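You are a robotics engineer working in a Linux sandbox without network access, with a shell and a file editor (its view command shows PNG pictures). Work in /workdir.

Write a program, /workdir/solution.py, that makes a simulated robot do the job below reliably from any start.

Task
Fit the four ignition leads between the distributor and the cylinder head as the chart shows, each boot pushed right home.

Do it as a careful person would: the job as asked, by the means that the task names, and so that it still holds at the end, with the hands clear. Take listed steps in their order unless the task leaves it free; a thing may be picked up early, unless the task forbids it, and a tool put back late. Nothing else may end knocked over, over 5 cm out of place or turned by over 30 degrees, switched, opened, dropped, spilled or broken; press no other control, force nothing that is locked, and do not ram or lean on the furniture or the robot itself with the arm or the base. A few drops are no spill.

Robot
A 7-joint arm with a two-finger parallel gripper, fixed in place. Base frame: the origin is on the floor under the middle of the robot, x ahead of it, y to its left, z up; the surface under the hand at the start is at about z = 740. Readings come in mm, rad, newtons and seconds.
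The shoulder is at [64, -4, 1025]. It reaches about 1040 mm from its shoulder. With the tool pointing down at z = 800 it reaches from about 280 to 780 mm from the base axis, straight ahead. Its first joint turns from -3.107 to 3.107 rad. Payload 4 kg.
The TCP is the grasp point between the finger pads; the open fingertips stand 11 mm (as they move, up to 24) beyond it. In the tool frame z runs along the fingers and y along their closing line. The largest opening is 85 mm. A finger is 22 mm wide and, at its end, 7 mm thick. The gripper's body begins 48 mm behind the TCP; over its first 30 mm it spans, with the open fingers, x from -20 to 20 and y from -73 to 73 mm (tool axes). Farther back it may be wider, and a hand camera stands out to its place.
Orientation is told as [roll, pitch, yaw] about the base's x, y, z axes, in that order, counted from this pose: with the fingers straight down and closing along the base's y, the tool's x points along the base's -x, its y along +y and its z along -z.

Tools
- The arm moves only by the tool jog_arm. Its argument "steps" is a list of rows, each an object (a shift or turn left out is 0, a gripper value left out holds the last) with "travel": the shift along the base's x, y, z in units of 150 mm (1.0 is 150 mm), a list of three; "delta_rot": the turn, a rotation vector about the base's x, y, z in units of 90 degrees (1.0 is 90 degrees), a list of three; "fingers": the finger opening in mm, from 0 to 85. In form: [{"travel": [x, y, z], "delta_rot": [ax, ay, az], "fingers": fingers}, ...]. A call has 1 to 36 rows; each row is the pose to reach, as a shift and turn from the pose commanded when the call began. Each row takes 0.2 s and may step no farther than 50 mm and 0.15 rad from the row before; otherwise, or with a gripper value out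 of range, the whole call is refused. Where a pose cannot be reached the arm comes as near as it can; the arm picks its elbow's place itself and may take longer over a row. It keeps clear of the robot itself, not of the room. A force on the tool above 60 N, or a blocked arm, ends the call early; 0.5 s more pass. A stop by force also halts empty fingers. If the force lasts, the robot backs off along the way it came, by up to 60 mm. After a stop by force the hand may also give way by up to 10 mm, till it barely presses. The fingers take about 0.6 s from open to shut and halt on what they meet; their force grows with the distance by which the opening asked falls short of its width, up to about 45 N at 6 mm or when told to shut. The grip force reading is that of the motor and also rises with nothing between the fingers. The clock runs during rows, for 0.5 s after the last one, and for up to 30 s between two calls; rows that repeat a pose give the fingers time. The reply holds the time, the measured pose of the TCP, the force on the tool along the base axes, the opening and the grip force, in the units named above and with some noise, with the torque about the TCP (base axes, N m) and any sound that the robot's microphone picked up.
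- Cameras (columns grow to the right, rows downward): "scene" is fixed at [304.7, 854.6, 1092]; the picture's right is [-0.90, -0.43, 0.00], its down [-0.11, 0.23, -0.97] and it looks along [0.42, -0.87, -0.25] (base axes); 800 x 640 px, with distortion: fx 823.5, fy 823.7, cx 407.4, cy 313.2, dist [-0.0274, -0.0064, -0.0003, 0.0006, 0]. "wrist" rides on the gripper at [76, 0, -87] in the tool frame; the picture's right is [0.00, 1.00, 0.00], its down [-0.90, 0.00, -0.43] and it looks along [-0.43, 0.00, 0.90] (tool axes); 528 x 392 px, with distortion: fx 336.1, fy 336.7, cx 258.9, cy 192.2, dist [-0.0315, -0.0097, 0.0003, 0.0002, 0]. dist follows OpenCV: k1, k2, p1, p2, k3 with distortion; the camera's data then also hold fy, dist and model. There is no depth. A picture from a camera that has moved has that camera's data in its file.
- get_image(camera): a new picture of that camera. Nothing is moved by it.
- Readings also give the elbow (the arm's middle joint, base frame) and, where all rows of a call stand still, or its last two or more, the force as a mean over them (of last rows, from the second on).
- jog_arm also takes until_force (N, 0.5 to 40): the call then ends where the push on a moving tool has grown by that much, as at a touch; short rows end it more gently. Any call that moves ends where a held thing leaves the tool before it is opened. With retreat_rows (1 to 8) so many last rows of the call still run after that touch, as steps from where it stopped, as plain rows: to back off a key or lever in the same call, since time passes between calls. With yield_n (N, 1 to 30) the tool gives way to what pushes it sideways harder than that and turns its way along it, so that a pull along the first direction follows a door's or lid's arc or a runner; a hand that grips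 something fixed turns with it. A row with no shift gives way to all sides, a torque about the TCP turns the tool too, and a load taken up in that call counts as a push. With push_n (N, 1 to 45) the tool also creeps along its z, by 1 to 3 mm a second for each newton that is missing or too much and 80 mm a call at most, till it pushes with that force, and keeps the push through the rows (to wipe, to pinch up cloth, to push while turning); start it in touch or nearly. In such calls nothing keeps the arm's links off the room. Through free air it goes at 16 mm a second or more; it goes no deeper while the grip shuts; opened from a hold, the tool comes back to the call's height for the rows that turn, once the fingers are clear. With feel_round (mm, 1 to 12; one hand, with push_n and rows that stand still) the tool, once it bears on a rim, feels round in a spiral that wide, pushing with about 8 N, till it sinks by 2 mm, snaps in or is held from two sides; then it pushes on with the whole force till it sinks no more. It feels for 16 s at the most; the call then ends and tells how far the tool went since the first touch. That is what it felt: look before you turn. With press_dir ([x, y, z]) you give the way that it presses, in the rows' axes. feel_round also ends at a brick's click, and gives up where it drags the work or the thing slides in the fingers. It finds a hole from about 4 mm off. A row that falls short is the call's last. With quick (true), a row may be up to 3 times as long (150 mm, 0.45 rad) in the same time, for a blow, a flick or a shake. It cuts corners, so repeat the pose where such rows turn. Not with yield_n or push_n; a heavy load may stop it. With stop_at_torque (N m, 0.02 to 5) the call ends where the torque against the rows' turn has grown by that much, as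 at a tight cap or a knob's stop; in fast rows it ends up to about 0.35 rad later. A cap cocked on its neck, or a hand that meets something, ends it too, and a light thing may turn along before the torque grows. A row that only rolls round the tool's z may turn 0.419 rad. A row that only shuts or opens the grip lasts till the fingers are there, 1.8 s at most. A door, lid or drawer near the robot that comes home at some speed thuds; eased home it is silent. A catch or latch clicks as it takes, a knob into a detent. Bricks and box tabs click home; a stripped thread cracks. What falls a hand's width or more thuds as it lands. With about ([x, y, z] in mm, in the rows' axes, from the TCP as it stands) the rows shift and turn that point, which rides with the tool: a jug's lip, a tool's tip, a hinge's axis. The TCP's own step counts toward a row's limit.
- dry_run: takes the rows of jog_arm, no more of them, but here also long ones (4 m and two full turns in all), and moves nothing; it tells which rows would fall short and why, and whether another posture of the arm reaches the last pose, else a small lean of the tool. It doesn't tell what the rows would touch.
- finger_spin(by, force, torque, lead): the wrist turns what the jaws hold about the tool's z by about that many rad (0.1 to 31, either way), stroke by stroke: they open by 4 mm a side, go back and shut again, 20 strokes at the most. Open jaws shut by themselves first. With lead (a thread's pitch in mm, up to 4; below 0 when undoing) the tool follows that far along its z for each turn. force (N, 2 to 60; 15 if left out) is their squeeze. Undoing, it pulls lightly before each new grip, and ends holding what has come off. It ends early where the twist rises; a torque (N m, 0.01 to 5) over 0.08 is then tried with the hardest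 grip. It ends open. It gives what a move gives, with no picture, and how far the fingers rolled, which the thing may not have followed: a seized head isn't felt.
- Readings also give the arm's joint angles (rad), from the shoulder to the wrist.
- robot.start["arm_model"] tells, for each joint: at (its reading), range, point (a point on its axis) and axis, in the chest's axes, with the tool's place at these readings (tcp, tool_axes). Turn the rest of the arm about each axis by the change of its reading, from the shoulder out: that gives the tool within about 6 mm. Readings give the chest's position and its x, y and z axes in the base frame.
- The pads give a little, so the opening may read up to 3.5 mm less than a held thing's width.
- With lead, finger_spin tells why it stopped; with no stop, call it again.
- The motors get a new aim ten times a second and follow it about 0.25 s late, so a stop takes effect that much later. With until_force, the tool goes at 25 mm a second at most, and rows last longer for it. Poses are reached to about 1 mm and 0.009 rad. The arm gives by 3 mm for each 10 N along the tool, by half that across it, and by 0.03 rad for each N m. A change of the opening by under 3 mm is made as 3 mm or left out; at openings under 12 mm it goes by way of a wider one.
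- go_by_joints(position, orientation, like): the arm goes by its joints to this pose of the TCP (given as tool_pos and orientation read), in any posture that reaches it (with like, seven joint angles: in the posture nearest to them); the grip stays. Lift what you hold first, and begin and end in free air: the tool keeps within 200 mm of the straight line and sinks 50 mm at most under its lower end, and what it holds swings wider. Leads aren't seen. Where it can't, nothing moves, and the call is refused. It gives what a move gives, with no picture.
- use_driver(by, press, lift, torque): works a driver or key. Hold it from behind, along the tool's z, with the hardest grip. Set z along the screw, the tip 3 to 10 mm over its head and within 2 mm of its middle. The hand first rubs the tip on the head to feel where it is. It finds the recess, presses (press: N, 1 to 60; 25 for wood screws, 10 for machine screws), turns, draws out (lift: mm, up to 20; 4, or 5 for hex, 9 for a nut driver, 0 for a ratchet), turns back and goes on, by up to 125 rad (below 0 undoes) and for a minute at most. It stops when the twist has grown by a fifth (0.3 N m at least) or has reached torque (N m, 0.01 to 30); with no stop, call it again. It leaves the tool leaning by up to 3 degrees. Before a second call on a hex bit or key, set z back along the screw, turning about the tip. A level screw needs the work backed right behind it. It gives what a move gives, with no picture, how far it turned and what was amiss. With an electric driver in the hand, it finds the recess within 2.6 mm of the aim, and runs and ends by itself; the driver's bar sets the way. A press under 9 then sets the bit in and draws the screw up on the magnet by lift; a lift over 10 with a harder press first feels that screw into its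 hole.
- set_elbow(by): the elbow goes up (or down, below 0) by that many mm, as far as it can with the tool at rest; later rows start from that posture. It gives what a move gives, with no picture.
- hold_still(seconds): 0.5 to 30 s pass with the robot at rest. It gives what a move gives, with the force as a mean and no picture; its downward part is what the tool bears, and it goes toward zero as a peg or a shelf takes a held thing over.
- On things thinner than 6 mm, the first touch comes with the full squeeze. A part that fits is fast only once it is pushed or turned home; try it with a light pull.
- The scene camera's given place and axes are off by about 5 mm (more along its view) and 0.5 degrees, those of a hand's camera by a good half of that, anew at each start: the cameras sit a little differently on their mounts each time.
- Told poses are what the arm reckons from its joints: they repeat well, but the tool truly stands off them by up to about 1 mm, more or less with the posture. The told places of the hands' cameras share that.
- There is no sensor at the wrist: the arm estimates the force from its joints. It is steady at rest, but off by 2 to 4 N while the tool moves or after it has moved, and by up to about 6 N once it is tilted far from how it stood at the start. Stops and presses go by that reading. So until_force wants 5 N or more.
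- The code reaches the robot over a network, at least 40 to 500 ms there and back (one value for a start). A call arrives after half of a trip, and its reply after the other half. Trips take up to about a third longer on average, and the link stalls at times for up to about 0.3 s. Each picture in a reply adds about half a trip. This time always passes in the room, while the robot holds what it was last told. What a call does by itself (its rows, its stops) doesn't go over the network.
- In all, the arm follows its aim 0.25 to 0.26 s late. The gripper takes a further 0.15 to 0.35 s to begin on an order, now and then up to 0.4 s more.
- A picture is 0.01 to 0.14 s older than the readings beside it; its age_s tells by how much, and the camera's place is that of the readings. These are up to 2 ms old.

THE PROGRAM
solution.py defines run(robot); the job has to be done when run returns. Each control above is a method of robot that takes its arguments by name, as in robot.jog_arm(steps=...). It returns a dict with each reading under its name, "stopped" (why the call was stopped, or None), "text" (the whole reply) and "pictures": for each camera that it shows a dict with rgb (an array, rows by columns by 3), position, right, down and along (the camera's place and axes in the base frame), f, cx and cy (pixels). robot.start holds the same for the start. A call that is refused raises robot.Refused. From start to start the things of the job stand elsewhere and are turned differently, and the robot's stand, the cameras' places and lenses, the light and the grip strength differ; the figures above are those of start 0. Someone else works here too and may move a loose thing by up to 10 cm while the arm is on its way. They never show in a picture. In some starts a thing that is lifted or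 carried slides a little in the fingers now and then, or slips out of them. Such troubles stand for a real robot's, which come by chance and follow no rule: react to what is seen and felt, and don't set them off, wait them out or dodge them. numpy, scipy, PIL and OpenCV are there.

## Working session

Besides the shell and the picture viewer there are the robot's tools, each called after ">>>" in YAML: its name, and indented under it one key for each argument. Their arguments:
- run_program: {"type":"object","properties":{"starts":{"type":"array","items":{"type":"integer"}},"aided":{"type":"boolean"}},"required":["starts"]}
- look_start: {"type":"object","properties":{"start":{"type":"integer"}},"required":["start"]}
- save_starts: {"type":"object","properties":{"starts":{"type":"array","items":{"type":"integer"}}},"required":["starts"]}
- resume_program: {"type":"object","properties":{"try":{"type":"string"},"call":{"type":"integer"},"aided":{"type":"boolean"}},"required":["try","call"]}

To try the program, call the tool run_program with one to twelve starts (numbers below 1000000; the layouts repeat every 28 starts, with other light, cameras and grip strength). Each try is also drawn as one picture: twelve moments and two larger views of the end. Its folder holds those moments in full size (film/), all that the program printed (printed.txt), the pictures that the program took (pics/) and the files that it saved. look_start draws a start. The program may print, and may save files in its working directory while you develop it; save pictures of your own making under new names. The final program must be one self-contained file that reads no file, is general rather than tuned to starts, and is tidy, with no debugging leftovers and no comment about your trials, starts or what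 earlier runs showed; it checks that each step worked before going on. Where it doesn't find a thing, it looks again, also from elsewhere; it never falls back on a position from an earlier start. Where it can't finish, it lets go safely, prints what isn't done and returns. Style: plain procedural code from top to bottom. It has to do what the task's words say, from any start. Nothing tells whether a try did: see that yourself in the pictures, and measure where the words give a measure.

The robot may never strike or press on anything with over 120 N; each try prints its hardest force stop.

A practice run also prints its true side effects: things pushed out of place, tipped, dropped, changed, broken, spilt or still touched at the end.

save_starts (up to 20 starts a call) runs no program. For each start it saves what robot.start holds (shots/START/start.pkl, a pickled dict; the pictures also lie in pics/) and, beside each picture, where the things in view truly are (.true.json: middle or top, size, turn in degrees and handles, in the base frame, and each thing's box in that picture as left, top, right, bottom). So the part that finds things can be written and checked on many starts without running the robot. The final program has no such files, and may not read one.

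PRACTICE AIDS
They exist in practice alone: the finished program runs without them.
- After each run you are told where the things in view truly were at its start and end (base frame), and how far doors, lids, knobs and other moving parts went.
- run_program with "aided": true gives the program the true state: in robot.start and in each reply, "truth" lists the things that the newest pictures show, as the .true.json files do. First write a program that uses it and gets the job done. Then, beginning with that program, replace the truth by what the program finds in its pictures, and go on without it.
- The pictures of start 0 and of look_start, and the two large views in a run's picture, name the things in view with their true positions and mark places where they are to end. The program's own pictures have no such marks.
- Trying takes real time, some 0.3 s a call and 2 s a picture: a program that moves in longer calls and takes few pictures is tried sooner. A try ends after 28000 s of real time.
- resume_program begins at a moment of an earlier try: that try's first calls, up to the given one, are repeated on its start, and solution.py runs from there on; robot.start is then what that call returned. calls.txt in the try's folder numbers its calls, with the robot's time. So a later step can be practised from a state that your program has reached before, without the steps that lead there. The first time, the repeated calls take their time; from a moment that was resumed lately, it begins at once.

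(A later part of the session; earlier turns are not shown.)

View /workdir/w/a.png

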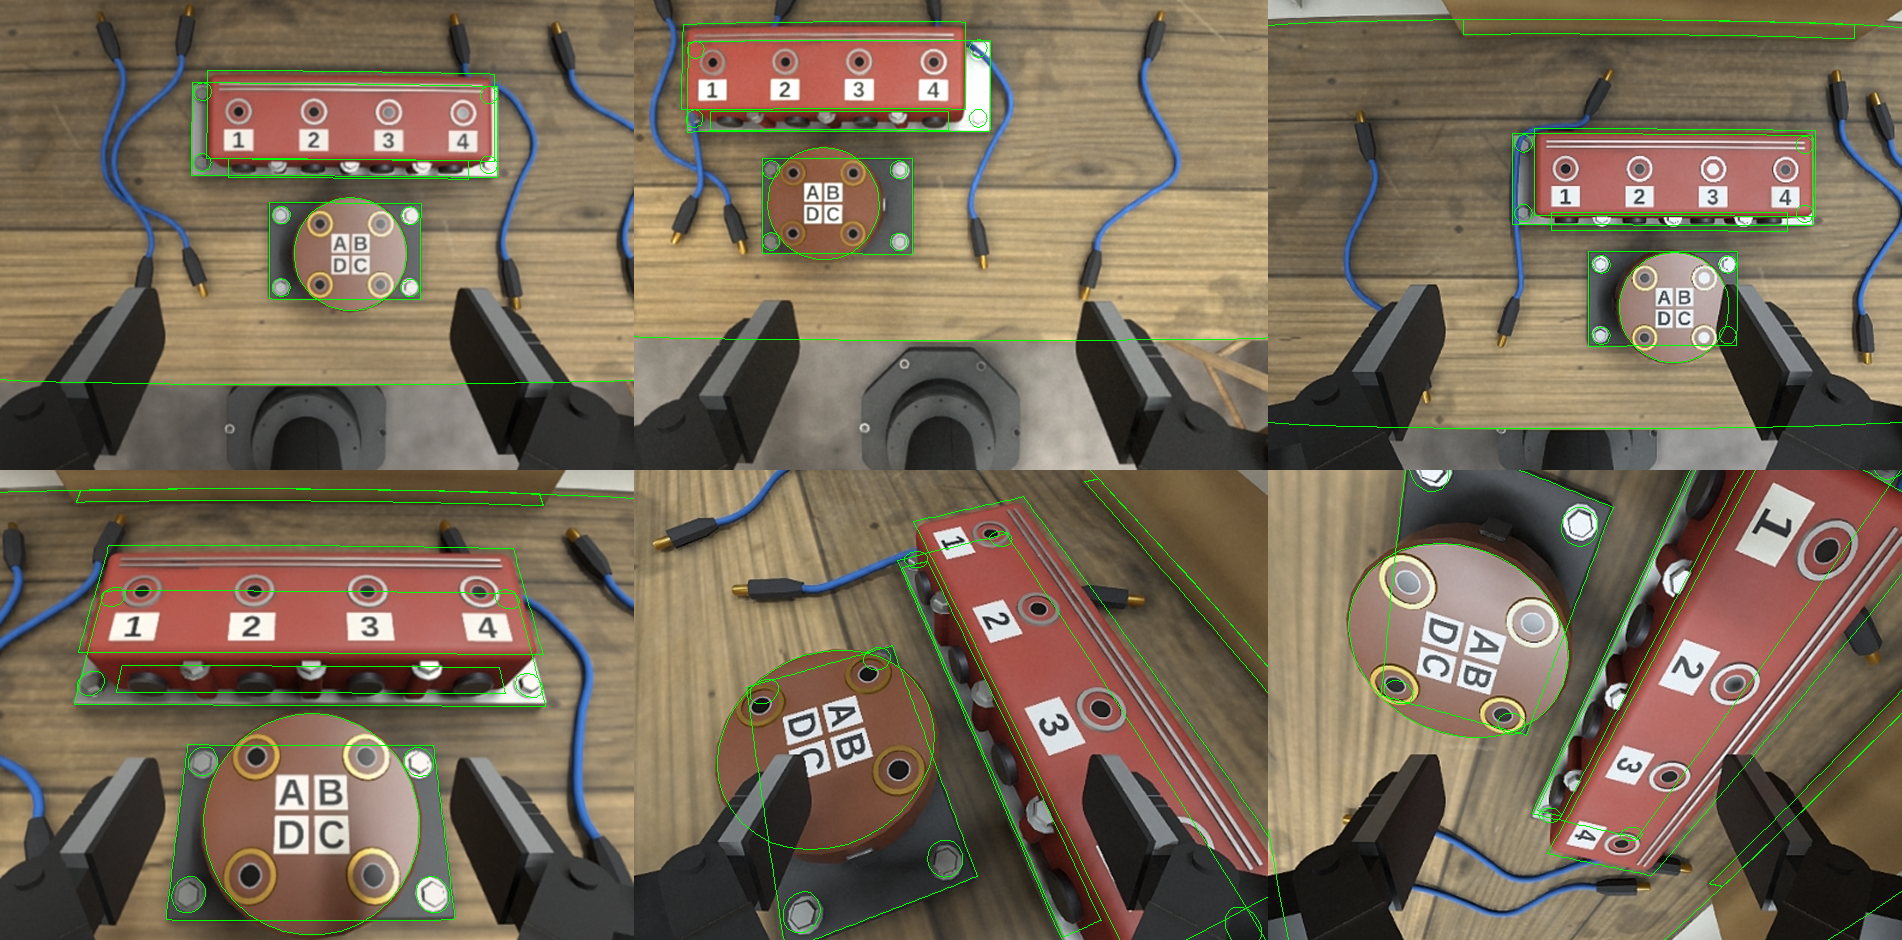

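```bash
cd /workdir && ls -la . w runs && cat w/base.py w/fix.py
```

```text
.:
total 36
drwxr-xr-x  7 agent agent 4096 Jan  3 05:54 .
drwxr-xr-x 22 root  root  4096 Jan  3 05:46 ..
drwxr-xr-x  2 agent agent 4096 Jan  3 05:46 pics
drwxr-xr-x  9 agent agent 4096 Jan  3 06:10 runs
drwxr-xr-x 30 agent agent 4096 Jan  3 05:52 shots
-rw-r--r--  1 agent agent 4296 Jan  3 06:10 solution.py
drwxr-xr-x  3 agent agent 4096 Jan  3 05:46 start0
drwxr-xr-x  2 agent agent 4096 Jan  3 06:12 w

runs:
total 36
drwxr-xr-x 9 agent agent 4096 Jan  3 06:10 .
drwxr-xr-x 7 agent agent 4096 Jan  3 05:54 ..
drwxr-xr-x 4 agent agent 4096 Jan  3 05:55 003_start0
drwxr-xr-x 4 agent agent 4096 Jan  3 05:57 004_start0
drwxr-xr-x 4 agent agent 4096 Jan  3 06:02 005_start0
drwxr-xr-x 4 agent agent 4096 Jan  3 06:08 006_start15
drwxr-xr-x 4 agent agent 4096 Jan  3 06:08 006_start18
drwxr-xr-x 4 agent agent 4096 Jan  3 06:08 006_start2
drwxr-xr-x 4 agent agent 4096 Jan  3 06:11 007_start0

w:
total 26912
drwxr-xr-x 2 agent agent    4096 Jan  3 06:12 .
drwxr-xr-x 7 agent agent    4096 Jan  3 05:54 ..
-rw-r--r-- 1 agent agent 2625344 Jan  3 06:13 a.png
-rw-r--r-- 1 agent agent    1050 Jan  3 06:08 arm.py
-rw-r--r-- 1 agent agent 1874045 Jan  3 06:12 b.png
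-rw-r--r-- 1 agent agent    3150 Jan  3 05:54 base.py
-rw-r--r-- 1 agent agent     873 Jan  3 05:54 e1.py
-rw-r--r-- 1 agent agent    2016 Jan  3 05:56 e2.py
-rw-r--r-- 1 agent agent    1146 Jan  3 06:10 e3.py
-rw-r--r-- 1 agent agent     988 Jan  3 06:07 e4.py
-rw-r--r-- 1 agent agent    4574 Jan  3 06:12 fix.py
-rw-r--r-- 1 agent agent    2107 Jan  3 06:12 hand.py
-rw-r--r-- 1 agent agent    9623 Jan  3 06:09 ikdata.pkl
-rw-r--r-- 1 agent agent    1238 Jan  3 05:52 m.py
-rw-r--r-- 1 agent agent     701 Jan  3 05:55 mont.py
-rw-r--r-- 1 agent agent    1923 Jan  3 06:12 off.py
-rw-r--r-- 1 agent agent 3140924 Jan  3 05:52 sc0.png
-rw-r--r-- 1 agent agent 3157503 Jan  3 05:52 sc1.png
-rw-r--r-- 1 agent agent 3228624 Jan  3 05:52 sc2.png
-rw-r--r-- 1 agent agent 3259702 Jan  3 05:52 sc3.png
-rw-r--r-- 1 agent agent 2230246 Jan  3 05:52 sc4.png
-rw-r--r-- 1 agent agent    9591 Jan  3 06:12 see.py
-rw-r--r-- 1 agent agent    1452 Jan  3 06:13 t.py
-rw-r--r-- 1 agent agent 3308335 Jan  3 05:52 wr0.png
-rw-r--r-- 1 agent agent 3493358 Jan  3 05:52 wr1.png
-rw-r--r-- 1 agent agent 1141332 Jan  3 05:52 wr2.png
import numpy as np, cv2, pickle, time
from scipy.spatial.transform import Rotation as Rot
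from scipy.optimize import least_squares
np.set_printoptions(precision=2, suppress=True, linewidth=160)
R_DOWN = np.diag([-1.0, 1.0, -1.0])
UP = np.array([0, 0, 1.0])
S = {}
def unit(v):
    v = np.asarray(v, float); return v / np.linalg.norm(v)
def pose_of(r):
    return np.array(r['tool_pos'], float), Rot.from_euler('xyz', r['orientation']).as_matrix() @ R_DOWN
def rpy(R):
    return [float(a) for a in Rot.from_matrix(R @ R_DOWN).as_euler('xyz')]
def note(r):
    if 'tool_pos' in r: S['r'] = r
    return r
def rows_to(p0, R0, ways, step=40, turn=0.14, fingers=None):
    rows = []; pa, Ra = p0, R0
    for pb, Rb in ways:
        rv = Rot.from_matrix(Rb @ Ra.T).as_rotvec()
        n = int(max(1, np.ceil(np.linalg.norm(pb - pa) / step), np.ceil(np.linalg.norm(rv) / turn)))
        for k in range(1, n + 1):
            rows.append((pa + (pb - pa) * k / n, Rot.from_rotvec(rv * k / n).as_matrix() @ Ra))
        pa, Ra = pb, Rb
    return rows
def steps_of(p0, R0, rows, fingers=None):
    out = []
    for p, R in rows:
        d = {'travel': [float(a) for a in (p - p0) / 150], 'delta_rot': [float(a) for a in Rot.from_matrix(R @ R0.T).as_rotvec() / (np.pi / 2)]}
        if fingers is not None: d['fingers'] = float(fingers)
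        out.append(d)
    return out
def move(robot, ways, step=40, turn=0.14, fingers=None, **kw):
    p0, R0 = pose_of(S['r'])
    rows = rows_to(p0, R0, [(np.array(p, float), R) for p, R in ways], step, turn)
    while rows:
        part, rows = rows[:36], rows[36:]
        r = note(robot.jog_arm(steps=steps_of(p0, R0, part, fingers), **kw))
        p0, R0 = part[-1]
        if r['stopped']: break
    return r
def grip(robot, w, n=1):
    return note(robot.jog_arm(steps=[{'fingers': float(w)}] * n))
def tool_R(az, tilt):
    """camera side toward azimuth az; tilt>0 swings the fingers toward az (camera on top)"""
    return Rot.from_euler('z', az, degrees=True).as_matrix() @ Rot.from_euler('y', -tilt, degrees=True).as_matrix() @ np.diag([1.0, -1, -1])
def show(tag, r):
    print(tag, 't=%.1f' % r['clock'], r['tool_pos'], r['orientation'], 'F', r['ft_force'], 'T', r['ft_torque'], 'g', r['grip_width'], r['gripper_force'], 'q', r['joint angles'], 'STOP', r['stopped'], list(r.get('pictures', {})))
def project(c, P):
    d = np.asarray(P, float) - c['position']
    z = d @ c['along']; x = d @ c['right'] / z; y = d @ c['down'] / z
    k1, k2, p1, p2, k3 = c['dist']; r2 = x * x + y * y
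    g = 1 + r2 * (k1 + r2 * (k2 + r2 * k3))
    return np.stack([c['f'] * (x * g + 2 * p1 * x * y + p2 * (r2 + 2 * x * x)) + c['cx'], c['fy'] * (y * g + p1 * (r2 + 2 * y * y) + 2 * p2 * x * y) + c['cy']], -1)
def rays(c, uv):
    K = np.array([[c['f'], 0, c['cx']], [0, c['fy'], c['cy']], [0, 0, 1]])
    n = cv2.undistortPoints(np.asarray(uv, float).reshape(-1, 1, 2), K, np.array(c['dist'], float)).reshape(-1, 2)
    return n[:, :1] * np.array(c['right']) + n[:, 1:] * np.array(c['down']) + np.array(c['along'])
def on_plane(c, uv, z):
    d = rays(c, uv); return c['position'] + d * ((z - c['position'][2]) / d[:, 2:])
TABLE_Z = 740.0
SOCKETS = {'A': (28, 28, 56.4), 'B': (28, -28, 56.4), 'C': (-28, -28, 56.4), 'D': (-28, 28, 56.4),
           '1': (129, 102, 62.4), '2': (129, 34, 62.4), '3': (129, -34, 62.4), '4': (129, -102, 62.4)}
def spin(deg):
    return Rot.from_euler('z', deg, degrees=True).as_matrix()
def sample(img, uv):
    shape = uv.shape[:-1]
    uv = np.asarray(uv, np.float32).reshape(-1, 2)
    n = len(uv); pad = np.zeros((-n % 1024, 2), np.float32)
    grid = np.concatenate([uv, pad]).reshape(-1, 1024, 2)
    out = cv2.remap(img, grid, None, cv2.INTER_LINEAR, borderMode=cv2.BORDER_CONSTANT)
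    return out.reshape((-1,) + img.shape[2:])[:n].reshape(shape + img.shape[2:])
def redness(rgb):
    f = rgb.astype(np.float32)
    return (f[..., 0] - f[..., 1]) / (f[..., 0] + f[..., 1] + 40)
def find_fixture(pic):
    xs, ys = np.arange(250., 1000), np.arange(-500., 500)
    X, Y = np.meshgrid(xs, ys, indexing='ij')
    r = np.hypot(*np.meshgrid(np.arange(-14, 15), np.arange(-14, 15)))
    pattern = cv2.GaussianBlur((((r > 5.4) & (r < 9.4)) | (r > 12)).astype(np.float32), (0, 0), 1.0)[2:-2, 2:-2]
    match = {}
    for h in {s[2] for s in SOCKETS.values()}:
        top = sample(redness(pic['rgb']), project(pic, np.stack([X, Y, X * 0 + TABLE_Z + h], -1)))
        m = cv2.matchTemplate(top, pattern, cv2.TM_CCOEFF_NORMED)
        match[h] = cv2.dilate(np.pad(np.clip(m, 0, 1), 12), np.ones((3, 3)))
    best = (0, None, None)
    for yaw in np.arange(-45, 45.1, 1.0):
        total = 0
        for s in SOCKETS.values():
            d = np.rint(spin(yaw) @ s).astype(int)
            total = total + np.roll(match[s[2]], (-d[0], -d[1]), (0, 1))
        i, j = np.unravel_index(np.argmax(total), total.shape)
        if total[i, j] / 8 > best[0]:
            best = (total[i, j] / 8, np.array([xs[i], ys[j], TABLE_Z]), yaw)
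    return best
def eye_pose(target, dist, az, tilt):
    R = tool_R(az, tilt)
    return np.asarray(target, float) - R @ (np.array([76, 0, -87.]) + dist * np.array([-0.43, 0, 0.903])), R
def socket_pixel(pic, centre, reach=4.0):
    """Where the socket near `centre` truly shows in the picture, and how round it looks there."""
    img = np.sqrt(pic['rgb'].astype(np.float32))
    img = np.dstack([img.mean(2), 12 * redness(pic['rgb'])])
    ang = np.linspace(0, 2 * np.pi, 32, endpoint=False)
    def roundness(shifts, radii):
        ring = np.stack([np.outer(radii, np.cos(ang)), np.outer(radii, np.sin(ang)), np.outer(radii > 8, ang * 0 + 0.7)], -1)
        v = np.diff(sample(img, project(pic, centre + shifts[:, None, None] + ring)), axis=1)
        even = (v.mean(2) ** 2).sum((1, 2))
        return even, even / ((v ** 2).mean(2).sum((1, 2)) + 1e-6)
    shift = np.zeros(3)
    for span, pitch, radii in ((reach, 0.5, np.arange(3, 14.1, 1.0)), (0.6, 0.1, np.arange(3, 7.6, 0.5))):
        g = np.arange(-span, span + 1e-6, pitch)
        shifts = shift + np.array([(a, b, 0) for a in g for b in g])
        even, share = roundness(shifts, radii)
        k = np.argmax(even)
        shift = shifts[k]
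    return centre + shift, share[k]
def remount(pic, fix):
    """The picture with its camera shifted and turned on its mount by `fix` (camera axes; mm, mrad)."""
    A = np.stack([pic['right'], pic['down'], pic['along']], 1)
    B = A @ Rot.from_rotvec(fix[3:] / 1000).as_matrix()
    return dict(pic, position=pic['position'] + A @ fix[:3], right=B[:, 0], down=B[:, 1], along=B[:, 2])
def calibrate(pics, origin, yaw, verbose=False):
    local = np.array(list(SOCKETS.values()), float)
    def places(x):
        return origin + x[6:9] + (local + np.outer(local[:,0]>100, x[10:13])) @ spin(yaw + x[9]).T
    x = np.zeros(13)
    for reach in (8.0, 2.5):
        seen = []
        for i, pic in enumerate(pics):
            view = remount(pic, x[:6])
            for j, P in enumerate(places(x)):
                Q, share = socket_pixel(view, P, reach)
                if share > 0.6:
                    seen.append((i, j, project(view, Q), np.linalg.norm(Q - view['position']) / pic['f']))
        def misfit(x):
            views = [remount(pic, x[:6]) for pic in pics]; P = places(x)
            e = [(project(views[i], P[j]) - uv) * mm / 0.4 for i, j, uv, mm in seen]
            return np.concatenate(e + [x[:3] / 3, x[3:6] / 5, [x[8] / 5], x[10:]/3])
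        x = least_squares(misfit, x, loss='soft_l1').x
    if verbose:
        e = misfit(x)[:2*len(seen)].reshape(-1, 2) * .4; I = np.array([s[0] for s in seen])
        for i in range(len(pics)): print(i, (I == i).sum(), e[I == i].mean(0), e[I == i].std(0))
    return x
```

```bash
cd /workdir && cat w/arm.py w/hand.py w/see.py w/off.py w/mont.py
```

```text
def turn_about(axis, angle):
    x, y, z = axis
    K = np.array([[0, -z, y], [z, 0, -x], [-y, x, 0]])
    return np.eye(3) + np.sin(angle) * K + (1 - np.cos(angle)) * K @ K
def arm_pose(q):
    """Tool position, tool axes, Jacobian (m, rad) and joint places for joint angles q."""
    m = S['arm']; R = np.eye(3); t = np.zeros(3); axes = []; points = []
    for a, c, d in zip(m['axis'], m['point'], q - m['at']):
        axes.append(R @ a); points.append(R @ c + t)
        T = turn_about(a, d)
        t = t + R @ (c - T @ c); R = R @ T
    p = R @ m['tcp'] + t; axes = np.array(axes); points = np.array(points)
    J = np.vstack([np.cross(axes, p - points).T / 1000, axes.T])
    return p + m['chest'], R @ m['tool_axes'], J, points + m['chest']
def read_arm(start):
    m = {k: np.array(v, float) for k, v in start['arm_model'].items()}
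    m['axis'] /= np.linalg.norm(m['axis'], axis=1, keepdims=True)
    m['tool_axes'] = Rot.from_matrix(m['tool_axes'].T).as_matrix()
    m['chest'] = np.array(start['chest position'], float)
    S['arm'] = m
def hand_parts(width):
    """The hand as convex slabs in the tool frame: (corners, spacing of test points)."""
    h = width / 2
    tip = 11 + np.sqrt(57.5 ** 2 - (h - 5.5) ** 2) - 44.4
    swing = np.arcsin(37 / 57.5) - np.arcsin((h - 5.5) / 57.5) - 0.12
    ky, kz = 30.6 + 31.7 * np.cos(swing), -83.5 + 31.7 * np.sin(swing)
    outlines = [(11, [(h, tip), (h + 7, tip), (h, tip - 37), (h + 7, tip - 37)], 5),
                (9, [(h + 7, tip - 15), (h + 12, tip - 18), (h + 7, tip - 37), (h + 19, tip - 37)], 7),
                (14, [(h + 3, tip - 37), (h + 19, tip - 38), (h + 3, tip - 55), (h + 34, tip - 50)], 8),
                (20, [(h + 2, tip - 39), (h + 14, tip - 39), (7, -78), (20, -78)], 10),
                (12, [(h + 20, tip - 54), (h + 31, tip - 48), (ky - 20, kz - 14), (ky + 8, kz)], 10)]
    parts = [(np.array([(x, side * y, z) for x in (-half, half) for y, z in outline], float), pitch)
             for half, outline, pitch in outlines for side in (-1, 1)]
    def box(lo, hi, pitch):
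        return np.array([(x, y, z) for x in (lo[0], hi[0]) for z in (lo[2], hi[2]) for y in (lo[1], hi[1])], float), pitch
    lens = box((-13, -14, -28), (13, 14, -1), 10)[0] @ Rot.from_euler('y', -25.5, degrees=True).as_matrix().T + (76, 0, -87)
    return parts + [box((-30, -37, -105), (30, 37, -66), 15), box((-38, -38, -150), (38, 38, -105), 19),
                    box((-60, -20, -122), (-36, 20, -86), 12), (lens, 10), box((36, -8, -122), (80, 8, -100), 12),
                    box((36, -45, -160), (76, 45, -126), 15), box((-42, -42, -350), (42, 42, -150), 28)]
def hand_points(width):
    cloud = []
    for c, pitch in hand_parts(width):
        c = c.reshape(2, 2, 2, 3)
        n = [int(np.ceil(np.linalg.norm(np.diff(c, axis=k), axis=-1).max() / pitch)) + 1 for k in range(3)]
        u = np.stack(np.meshgrid(*[np.linspace(0, 1, k) for k in n], indexing='ij'), -1).reshape(-1, 3)
        u = u[((u == 0) | (u == 1)).any(1)]
        w = np.stack([1 - u, u], -1)
        cloud.append(np.einsum('ni,nj,nk,ijkx->nx', w[:, 0], w[:, 1], w[:, 2], c))
    return np.concatenate(cloud)
PIN, BODY, BOOT = 14.0, 28.0, 40.0
RUBBER, BRASS, BLUE, SHOWN = range(4)
def ramp(v, lo, hi):
    return np.clip((v - lo) / (hi - lo), 0, 1)
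def across(d):
    """Two unit vectors square to the direction(s) d."""
    a = np.cross(d, np.where(np.abs(d[..., 2:]) < 0.9, UP, [1.0, 0, 0]))
    a /= np.linalg.norm(a, axis=-1, keepdims=True)
    return a, np.cross(d, a)
def classify(pic, width):
    """Adds maps of how much each pixel looks like rubber, brass and cable, and where the hand hides nothing."""
    rgb = cv2.GaussianBlur(pic['rgb'].astype(np.float32), (0, 0), 0.7)
    shown = np.ones(rgb.shape[:2], np.uint8)
    lens = dict(pic, position=np.array([76, 0, -87.]), right=np.array([0, 1., 0]), down=np.array([-0.903, 0, -0.43]), along=np.array([-0.43, 0, 0.903]))
    for corners, _ in hand_parts(width)[:10]:
        corners = np.maximum(corners, (-99, -99, -62))
        cv2.fillConvexPoly(shown, cv2.convexHull(project(remount(lens, S['mount']), corners).astype(np.int32)), 0)
    shown = cv2.erode(shown, np.ones((5, 5), np.uint8))
    r, g, b = rgb.transpose(2, 0, 1)
    warm, hue = (r - b) / (r + b + 20), (g - b) / (np.abs(r - b) + 1)
    wood = (shown > 0) & (warm > 0.06) & (warm < 0.32) & (hue > 0.42) & (hue < 1.1) & (r > 60) & (r < 235)
    if wood.sum() > 2000:
        tone = np.median(rgb[wood], axis=0)
        rgb = rgb * (np.array([1.15, 1.0, 0.77]) * tone[1] / tone).astype(np.float32)
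    r, g, b = rgb.transpose(2, 0, 1)
    warm, hue = (r - b) / (r + b + 10), (g - b) / (np.abs(r - b) + 1)
    rubber = ramp(warm, 0.15, 0.05) * ramp(warm, -0.27, -0.12) * ramp(rgb.max(2), 140, 100)
    brass = ramp(warm, 0.24, 0.40) * ramp(hue, 0.3, 0.42)
    blue = ramp(warm, -0.10, -0.28) * ramp(b - r, 12, 30)
    maps = np.dstack([rubber, brass, blue, np.ones_like(blue)]) * shown[..., None]
    return dict(pic, maps=maps.astype(np.float32))
def boot_score(views, at, d):
    """How well boots with shoulders `at` and directions `d` (n by 3) match the views, from 0 to 1."""
    total = weight = 0
    for v in views:
        ray = at - v['position']; ray /= np.linalg.norm(ray, axis=1, keepdims=True)
        n = np.cross(d, ray); sine = np.linalg.norm(n, axis=1); n /= sine[:, None] + 1e-9
        spots = np.array([(s, t) for s in (-6, -16, -26) for t in (-4.5, 4.5)] + [(-34, 0), (6, 0), (11, 0), (-44, 0), (-47, 0)]
                         + [(s, t) for s in (-5, -18, -32) for t in (-11.5, 11.5)])
        m = sample(v['maps'], project(v, at[:, None] + spots[:, :1] * d[:, None] + spots[:, 1:] * n[:, None]))
        ends = (m[:, 7:9, BRASS].mean(1) + 0.15) * (m[:, 9:11, BLUE].mean(1) + 0.15) / 1.15 ** 2
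        fit = m[:, :7, RUBBER].mean(1) ** 2 * np.sqrt(ends) * (1 - 0.6 * m[:, 11:, RUBBER].mean(1))
        w = ramp(m[:, :11, SHOWN].mean(1), 0.8, 1.0) * ramp(sine, 0.25, 0.55)
        total = total + w * fit; weight = weight + w
    return total / np.maximum(weight, 2.0)
def boot_outline(view, at, d):
    """Points on the boot's outline in a view: (place, outward direction, what lies inside)."""
    back = unit(view['position'] - at); n = unit(np.cross(d, back)); near = np.cross(n, d); ahead = np.cross(back, n)
    out = []
    for side in (-n, n):
        out += [(at + s * d + np.interp(s, (-BOOT, -BODY), (4.4, 7.7)) * side, side, RUBBER) for s in np.arange(-37, -1, 3.0)]
        out += [(at + s * d + 4.2 * side, side, BRASS) for s in (5, 8, 11)]
    toward = d @ back > 0
    for t in (-2, -0.7, 0.7, 2):
        def rim(radius):
            return t * n + np.sqrt(radius ** 2 - t ** 2) * near
        out += [(at + rim(4.2 if toward else 7.7), ahead, RUBBER), (at - BOOT * d + rim(4.4 if toward else 3.0), -ahead, RUBBER),
                (at + (PIN - 1.5) * d + rim(2.8) * (-1 if toward else 1) + 1.4 * ahead, ahead, BRASS)]
    return [np.array(a) for a in zip(*out)]
def fit_boot(views, at, d, firm=(30.0, 1.0), spans=(3.5, 2.5, 1.5)):
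    """Fits the boot's outline to the edges in the views; `firm` is the doubt (mm, rad) about the guess."""
    at0, d0 = at, d
    for span in spans:
        a, b = across(d); rows, gaps, weights = [], [], []
        offsets = np.arange(-span - 1, span + 1.01, 0.25)
        for v in views:
            if np.linalg.norm(np.cross(d, unit(at - v['position']))) < 0.35:
                continue
            P, N, kind = boot_outline(v, at, d)
            m = sample(v['maps'], project(v, P[:, None] + offsets[:, None] * N[:, None]))
            k = np.arange(len(P)); line = m[k, :, kind]
            drop = line[:, :-8] - line[:, 8:]
            top = drop.max(1, keepdims=True)
            w = np.clip(drop - 0.6 * top, 0, None) * (np.abs(np.arange(drop.shape[1]) - drop.argmax(1)[:, None]) <= 8) + 1e-9
            gaps.append(w @ offsets[4:-4] / w.sum(1))
            weights.append(ramp(top[:, 0], 0.25, 0.7) * (m[..., SHOWN].min(1) > 0.9) * np.where(kind == BRASS, 0.6, 1) * 200 / max(np.linalg.norm(at - v['position']), 150))
            s = (P - at) @ d
            rows.append(np.column_stack([N, s * (N @ a), s * (N @ b), kind == RUBBER, kind == BRASS]))
        if not rows:
            break
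        A, y, w = np.concatenate(rows), np.concatenate(gaps), np.concatenate(weights)
        hold = np.diag(1 / np.array([firm[0]] * 3 + [firm[1]] * 2 + [0.4, 0.4]))
        rest = hold @ np.r_[at0 - at, (d0 - d) @ a, (d0 - d) @ b, 0, 0]
        x = np.zeros(7)
        for soft in (3.0, 1.0, 0.6, 0.5):
            k = w / np.sqrt(1 + ((A @ x - y) / soft) ** 2)
            x = np.linalg.lstsq(np.vstack([A * k[:, None], hold]), np.r_[y * k, rest], rcond=None)[0]
        at, d = at + x[:3], unit(d + x[3] * a + x[4] * b)
    return at, d
def find_boots(views):
    """The loose boots that the views show, best first."""
    k = np.arange(700) + 0.5
    z = 1 - 2 * k / 700
    dirs = np.stack([np.sqrt(1 - z * z) * np.cos(k * 2.39996), np.sqrt(1 - z * z) * np.sin(k * 2.39996), z], 1)[z < 0.75]
    pins = []
    for v in views:
        brass = (v['maps'][..., BRASS] > 0.5).astype(np.uint8)
        count, label, stats, middles = cv2.connectedComponentsWithStats(cv2.morphologyEx(brass, cv2.MORPH_CLOSE, np.ones((3, 3))))
        rubber = cv2.morphologyEx((v['maps'][..., RUBBER] > 0.5).astype(np.uint8), cv2.MORPH_OPEN, np.ones((5, 5)))
        for i in np.unique(label[cv2.dilate(rubber, np.ones((9, 9))) > 0]):
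            if i == 0 or not 8 < stats[i, 4] < 2000:
                continue
            P = v['position'] + np.arange(80, 700, 2.5)[:, None] * unit(rays(v, middles[i])[0])
            P = P[(P[:, 2] > TABLE_Z - 80) & (P[:, 2] < TABLE_Z + 170)]
            if len(P) < 3:
                continue
            agree = np.convolve(sum(sample(u['maps'], project(u, P))[:, BRASS] for u in views if u is not v), [1 / 3] * 3, 'same')
            for _ in range(2):
                j = np.argmax(agree)
                if agree[j] > 0.4 and all(np.linalg.norm(P[j] - q) > 3 for q in pins):
                    pins.append(P[j])
                agree[max(j - 6, 0):j + 7] = 0
    boots = []
    for pin in pins:
        at = pin - 7.5 * dirs
        score = boot_score(views, at, dirs); j = np.argmax(score)
        if score[j] > 0.3:
            at, d = fit_boot(views, at[j], dirs[j])
            boots.append({'at': at, 'd': d, 'score': boot_score(views, at[None], d[None])[0]})
    kept = []
    for b in sorted(boots, key=lambda b: -b['score']):
        if b['score'] > 0.45 and all(np.linalg.norm(b['at'] - 15 * b['d'] - o['at'] + 15 * o['d']) > 11 for o in kept):
            kept.append(b)
    return kept
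def cable_ridge(view):
    """A map that is 1 along the middle of each cable and falls off to its sides."""
    if 'ridge' not in view:
        inside = cv2.distanceTransform((view['maps'][..., BLUE] > 0.4).astype(np.uint8), cv2.DIST_L2, 5)
        ridge = np.sqrt(inside / np.maximum(cv2.dilate(inside, np.ones((9, 9))), 1))
        ridge = 0.85 * cv2.GaussianBlur(ridge, (0, 0), 1.0) + 0.15 * cv2.GaussianBlur(ridge, (0, 0), 4.0)
        view['ridge'] = np.dstack([ridge, view['maps'][..., SHOWN]])
    return view['ridge']
def trace_cable(views, at, d, length=CABLE if 'CABLE' in globals() else 240, step=5.0):
    """Follows the cable from a boot's tail through space; gives its points and how well each is seen."""
    bends = np.array([(0, 0)] + [(r * np.cos(a + r * 9), r * np.sin(a + r * 9)) for r, n in ((0.1, 6), (0.22, 8), (0.4, 10)) for a in np.arange(n) * 2 * np.pi / n])
    paths, heads, cost, seen = (at - BOOT * d)[None, None], -d[None], np.zeros(1), np.ones((1, 1))
    for _ in range(int(length / step)):
        a, b = across(heads)
        h = heads[:, None] + bends[:, :1] * a[:, None] + bends[:, 1:] * b[:, None]
        h /= np.linalg.norm(h, axis=2, keepdims=True)
        P = paths[:, -1:] + step * h
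        m = np.array([sample(cable_ridge(v), project(v, P)) for v in views])
        good = ((m[..., 0] * m[..., 1]).sum(0) + 0.6 * (1 - m[..., 1]).sum(0) * 0.3) / (m[..., 1].sum(0) + 0.3 * (1 - m[..., 1]).sum(0))
        c = (cost[:, None] + 1 - good + 1.5 * (bends ** 2).sum(1) + 0.3 * ramp(P[..., 2], TABLE_Z + 2, TABLE_Z - 2)).ravel()
        order = np.argsort(c)[:2500]
        key = np.floor(np.concatenate([P / 1.5, h / 0.2], 2).reshape(-1, 6)[order]) @ (997.0 ** 0.5) ** np.arange(6)
        order = order[np.sort(np.unique(key, return_index=True)[1])[:250]]
        parent = order // len(bends)
        paths = np.concatenate([paths[parent], P.reshape(-1, 1, 3)[order]], 1)
        seen = np.concatenate([seen[parent], good.reshape(-1, 1)[order]], 1)
        heads, cost = h.reshape(-1, 3)[order], c[order]
    return paths[0], seen[0]
import json,sys,glob,os
exec(open('/workdir/w/base.py').read())
def load(f):
    f=f[:-4] if f.endswith('.png') else f
    c=json.load(open(f+'.json'))
    for k in ('position','right','down','along','dist'): c[k]=np.array(c[k],float)
    c['rgb']=cv2.imread(f+'.png')[:,:,::-1].copy()
    return c
def tri(obs):
    A=np.zeros((3,3));b=np.zeros(3)
    for c,uv in obs:
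        d=unit(rays(c,uv)[0]);M=np.eye(3)-np.outer(d,d);A+=M;b+=M@c['position']
    return np.linalg.solve(A,b)
def rect(c,ctr,half,res):
    g=np.arange(-half,half+1e-6,res); X,Y=np.meshgrid(-g,-g,indexing='ij')
    P=np.stack([X+ctr[0],Y+ctr[1],X*0+ctr[2]],-1); uv=project(c,P).astype(np.float32)
    return cv2.remap(c['rgb'],uv[...,0],uv[...,1],cv2.INTER_CUBIC)
for _f in ('fix','arm','hand','see'): exec(open(f'/workdir/w/{_f}.py').read())
def true_boots(T):
    out=[]
    tails=[np.array(c) for t in T if t['name']=='ignition lead' for c in t['corners']]
    for t in T:
        if 'boot' in t['name']:
            c=np.array(t['centre']); k=min(tails,key=lambda a:abs(np.linalg.norm(a-c)-25))
            out.append((c,unit(c-k),t['yaw'],t.get('tilt',0)))
    return out
def draw(v,boots=(),cables=(),k=1.2,maps=False):
    im=(v['maps'][...,:3]*255).astype(np.uint8) if maps else v['rgb']
    im=cv2.resize(im,None,fx=k,fy=k,interpolation=cv2.INTER_CUBIC)
    for b in boots:
        for u in (project(v,boot_outline(v,b['at'],b['d'])[0])+.5)*k:
            if np.abs(u).max()<5000: cv2.circle(im,tuple(int(a) for a in u),0 if k<2 else 1,(0,255,0),-1)
    for i,c in enumerate(cables):
        cv2.polylines(im,[((project(v,c)+.5)*k).astype(np.int32)],False,[(255,255,0),(255,0,255),(255,255,255),(255,128,0)][i%4],1)
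    return im[:,:,::-1]
def grid(ims,cols,out='w/a.png'):
    ims=list(ims)
    while len(ims)%cols: ims.append(np.zeros_like(ims[0]))
    cv2.imwrite(out,np.vstack([np.hstack(ims[k:k+cols]) for k in range(0,len(ims),cols)]))
import sys,cv2,numpy as np,glob,os
# mont.py out cols scale files...
out,cols,sc=sys.argv[1],int(sys.argv[2]),float(sys.argv[3])
fs=sys.argv[4:]
ims=[]
for f in fs:
    crop=None
    if '@' in f: f,c=f.split('@'); crop=[int(a) for a in c.split(',')]
    im=cv2.imread(f)
    if crop: im=im[crop[1]:crop[3],crop[0]:crop[2]]
    if not ims: W,H=int(im.shape[1]*sc),int(im.shape[0]*sc)
    im=cv2.resize(im,(W,H),interpolation=cv2.INTER_AREA if sc<1 else cv2.INTER_CUBIC)
    cv2.putText(im,os.path.basename(f)[:-4],(4,16),0,.5,(0,255,255),1)
    ims.append(im)
while len(ims)%cols: ims.append(np.zeros_like(ims[0]))
cv2.imwrite(out,np.vstack([np.hstack(ims[k:k+cols]) for k in range(0,len(ims),cols)]))
```

View /workdir/start0/pics/000_scene.png

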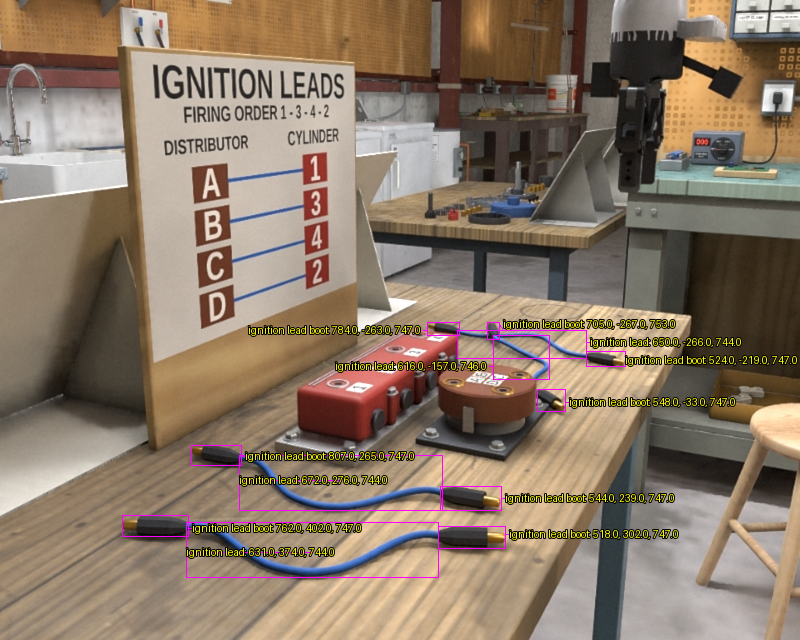

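```bash
cd /workdir && cat w/e2.py w/e3.py w/e4.py; ls runs/004_start0 runs/004_start0/pics runs/007_start0 runs/007_start0/* runs/006_start2/pics; cat runs/004_start0/calls.txt | head -40
```

```text
def boots(r):
    return [(np.array(t['centre']), t['yaw'], t.get('tilt')) for t in r['truth'] if 'boot' in t['name']]
def snap(robot, tag, cams=('scene','wrist')):
    for c in cams: r = robot.get_image(camera=c)
    print(tag, [(list(map(int,b[0])), b[1], b[2]) for b in boots(r)][:2])
def arc(p0, a0, t0, p1, a1, t1, n=12):
    return [(np.array(p0) + (np.array(p1) - p0) * s, tool_R(a0 + (a1 - a0) * s, t0 + (t1 - t0) * s)) for s in np.linspace(0, 1, n + 1)[1:]]
def run(robot):
    note(robot.start)
    az = 6; d = np.array([np.cos(np.radians(az)), np.sin(np.radians(az)), 0])
    c = np.array([807, 265, 747.4]); sh = c + 13 * d
    R = tool_R(az, 45)
    corner = sh - 18.5 * d; corner[2] = 741.0
    p = corner - R @ [-11, 0, 24]
    r = note(robot.go_by_joints(position=list(p + [-30, 0, 120]), orientation=rpy(R), like=[0, 0.4, 0, 1.4, 0, 1.0, 0]))
    show('gbj', r)
    show('pre', move(robot, [(p + [0, 0, 15], R)], fingers=26)); snap(robot, 'pre', ['wrist'])
    show('touch', move(robot, [(p + [0, 0, -6], R)], step=2, until_force=6))
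    show('at', move(robot, [(p, R)]))
    show('shut', grip(robot, 0)); snap(robot, 'shut')
    pg, Rg = pose_of(S['r']); sh_t = Rg.T @ (sh - pg); print(sh_t)
    show('lift', move(robot, [(p + [-60, 0, 130], R)])); snap(robot, 'lift')
    A = np.array([623.5, 87.5, 798]); R2 = tool_R(150, -45)
    p2 = A - R2 @ sh_t
    show('turn', move(robot, arc(p + [-60, 0, 130], az, 45, p2 + [0, 120, 90], 150, -45, 26))); snap(robot, 'turn')
    show('over', move(robot, [(p2 + [0, 0, 40], R2), (p2 + [0, 0, 18], R2)])); show('over', move(robot, [(p2 + [0, 0, 18], R2)])); snap(robot, 'over')
    r = move(robot, [(p2 + [0, 0, 2], R2)], step=2, until_force=6); show('down', r); snap(robot, 'down')
    r = note(robot.jog_arm(steps=[{}] * 5, push_n=30, feel_round=5, press_dir=[0, 0, -1])); print(r['text']); snap(robot, 'push')
    show('open', grip(robot, 28)); 
    p3, R3 = pose_of(S['r'])
    show('back', move(robot, [(p3 - R3[:, 2] * 50, R3)])); snap(robot, 'back')
def run(robot):
    note(robot.start)
    p0, R0 = pose_of(S['r']); sh_t = np.array([6.84, 0, 32.58])
    cmd = np.zeros(3)
    def st(d, tag=''):
        nonlocal cmd
        cmd = cmd + d
        row = {'travel': [float(a) / 150 for a in d]}
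        r = note(robot.jog_arm(steps=[row] * 2))
        p, R = pose_of(r)
        extra = {k: v for k, v in r.items() if k not in robot.start and k not in ('mean force',)}
        print(tag, cmd, 'sh', p + R @ sh_t, 'F', r['ft_force'], r['stopped'] or '', extra or '')
        return r
    def tr():
        r = robot.get_image(camera='wrist')
        print([(t['centre'], t.get('tilt'), t['foot_top_z']) for t in r['truth'] if 'boot' in t['name'] and t['centre'][2] > 790])
    f0 = np.array(st(np.array([0, 0, -3.]))['ft_force'])
    for k in range(24):
        f = S['r']['ft_force'] - f0
        r = st(np.array([f[0] * .2, f[1] * .2, -2.]))
        if k % 8 == 7: tr()
        if r['ft_force'][2] > 52 or r['stopped']: break
    tr()
    st(np.array([0, 0, 10.])); st(np.array([0, 0, 10.])); tr()
    grip(robot, 28)
    p3, R3 = pose_of(S['r'])
    move(robot, [(p3 - R3[:, 2] * 40, R3)]); tr()
def run(robot):
    note(robot.start)
    r = note(robot.go_by_joints(position=[540, 0, 1060], orientation=rpy(tool_R(0, 25)), like=[0, 0.3, 0, 1.6, 0, 0.8, 0]))
    show('gbj', r)
    pic = robot.get_image(camera='wrist')['pictures']['wrist']
    sc, o, yaw = find_fixture(pic); print(sc, o, yaw)
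    for t, d, az, tilt in [((60, 0, 60), 230, 0, 25), ((60, 0, 60), 220, 0, 50), ((60, 0, 60), 200, 70, 55), ((60, 0, 60), 200, 110, -10), ((60, 0, 60), 200, 140, -25), ((100, 260, 0), 330, 90, 25), ((100, 260, 0), 330, 60, 45), ((100, 260, 0), 380, 0, 25),
                           ((60, 0, 60), 200, 0, -5), ((100, -260, 0), 380, 0, 25), ((100, -260, 0), 330, -60, 45), ((100, -260, 0), 330, -90, 25), ((60, 0, 60), 200, -140, -25), ((60, 0, 60), 200, -110, -10), ((60, 0, 60), 200, -70, 55)]:
        p, R = eye_pose(o + t, d, az, tilt)
        r = move(robot, [(p, R)]); show(str(p), r)
        r = robot.get_image(camera='wrist')
    pickle.dump(r['truth'], open('truth.pkl', 'wb'))
runs/007_start0/calls.txt
runs/007_start0/film.png
runs/007_start0/printed.txt
runs/007_start0/solution.py

runs/004_start0:
calls.txt
film
film.png
pics
printed.txt
solution.py

runs/004_start0/pics:
000_scene.json
000_scene.png
000_wrist.json
000_wrist.png
004_wrist.json
004_wrist.png
009_scene.json
009_scene.png
010_wrist.json
010_wrist.png
012_scene.json
012_scene.png
013_wrist.json
013_wrist.png
016_scene.json
016_scene.png
017_wrist.json
017_wrist.png
020_scene.json
020_scene.png
021_wrist.json
021_wrist.png
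023_scene.json
023_scene.png
024_wrist.json
024_wrist.png
027_scene.json
027_scene.png
028_wrist.json
028_wrist.png
031_scene.json
031_scene.png
032_wrist.json
032_wrist.png

runs/006_start2/pics:
000_scene.json
000_scene.png
000_wrist.json
000_wrist.png
003_wrist.json
003_wrist.png
005_wrist.json
005_wrist.png
008_wrist.json
008_wrist.png
010_wrist.json
010_wrist.png
013_wrist.json
013_wrist.png
015_wrist.json
015_wrist.png
018_wrist.json
018_wrist.png
020_wrist.json
020_wrist.png
023_wrist.json
023_wrist.png
025_wrist.json
025_wrist.png
028_wrist.json
028_wrist.png
030_wrist.json
030_wrist.png
033_wrist.json
033_wrist.png
035_wrist.json
035_wrist.png
038_wrist.json
038_wrist.png
040_wrist.json
040_wrist.png

runs/007_start0:
calls.txt
film
film.png
pics
printed.txt
solution.py

runs/007_start0/film:
00_28s.png
01_33s.png
02_33s.png
03_39s.png
04_45s.png
05_45s.png
06_51s.png
07_51s.png
08_57s.png
09_63s.png
10_63s.png
11_64s.png

runs/007_start0/pics:
034_wrist.json
034_wrist.png
044_wrist.json
044_wrist.png
055_wrist.json
055_wrist.png
056_wrist.json
056_wrist.png
059_wrist.json
059_wrist.png
063_wrist.json
063_wrist.png
1 8.2 s go_by_joints
2 10.1 s jog_arm
3 10.3 s get_image
4 13.5 s jog_arm
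5 14.4 s jog_arm
6 16.0 s jog_arm
7 16.2 s get_image
8 16.6 s get_image
9 18.5 s jog_arm
10 18.8 s get_image
11 19.1 s get_image
12 25.2 s jog_arm
13 25.5 s get_image
14 25.9 s get_image
15 27.7 s jog_arm
16 28.6 s jog_arm
17 28.8 s get_image
18 29.2 s get_image
19 31.5 s jog_arm
20 31.8 s get_image
21 32.1 s get_image
22 43.1 s jog_arm
23 43.4 s get_image
24 43.7 s get_image
25 45.4 s jog_arm
26 46.5 s jog_arm
27 46.8 s get_image
28 47.2 s get_image
```

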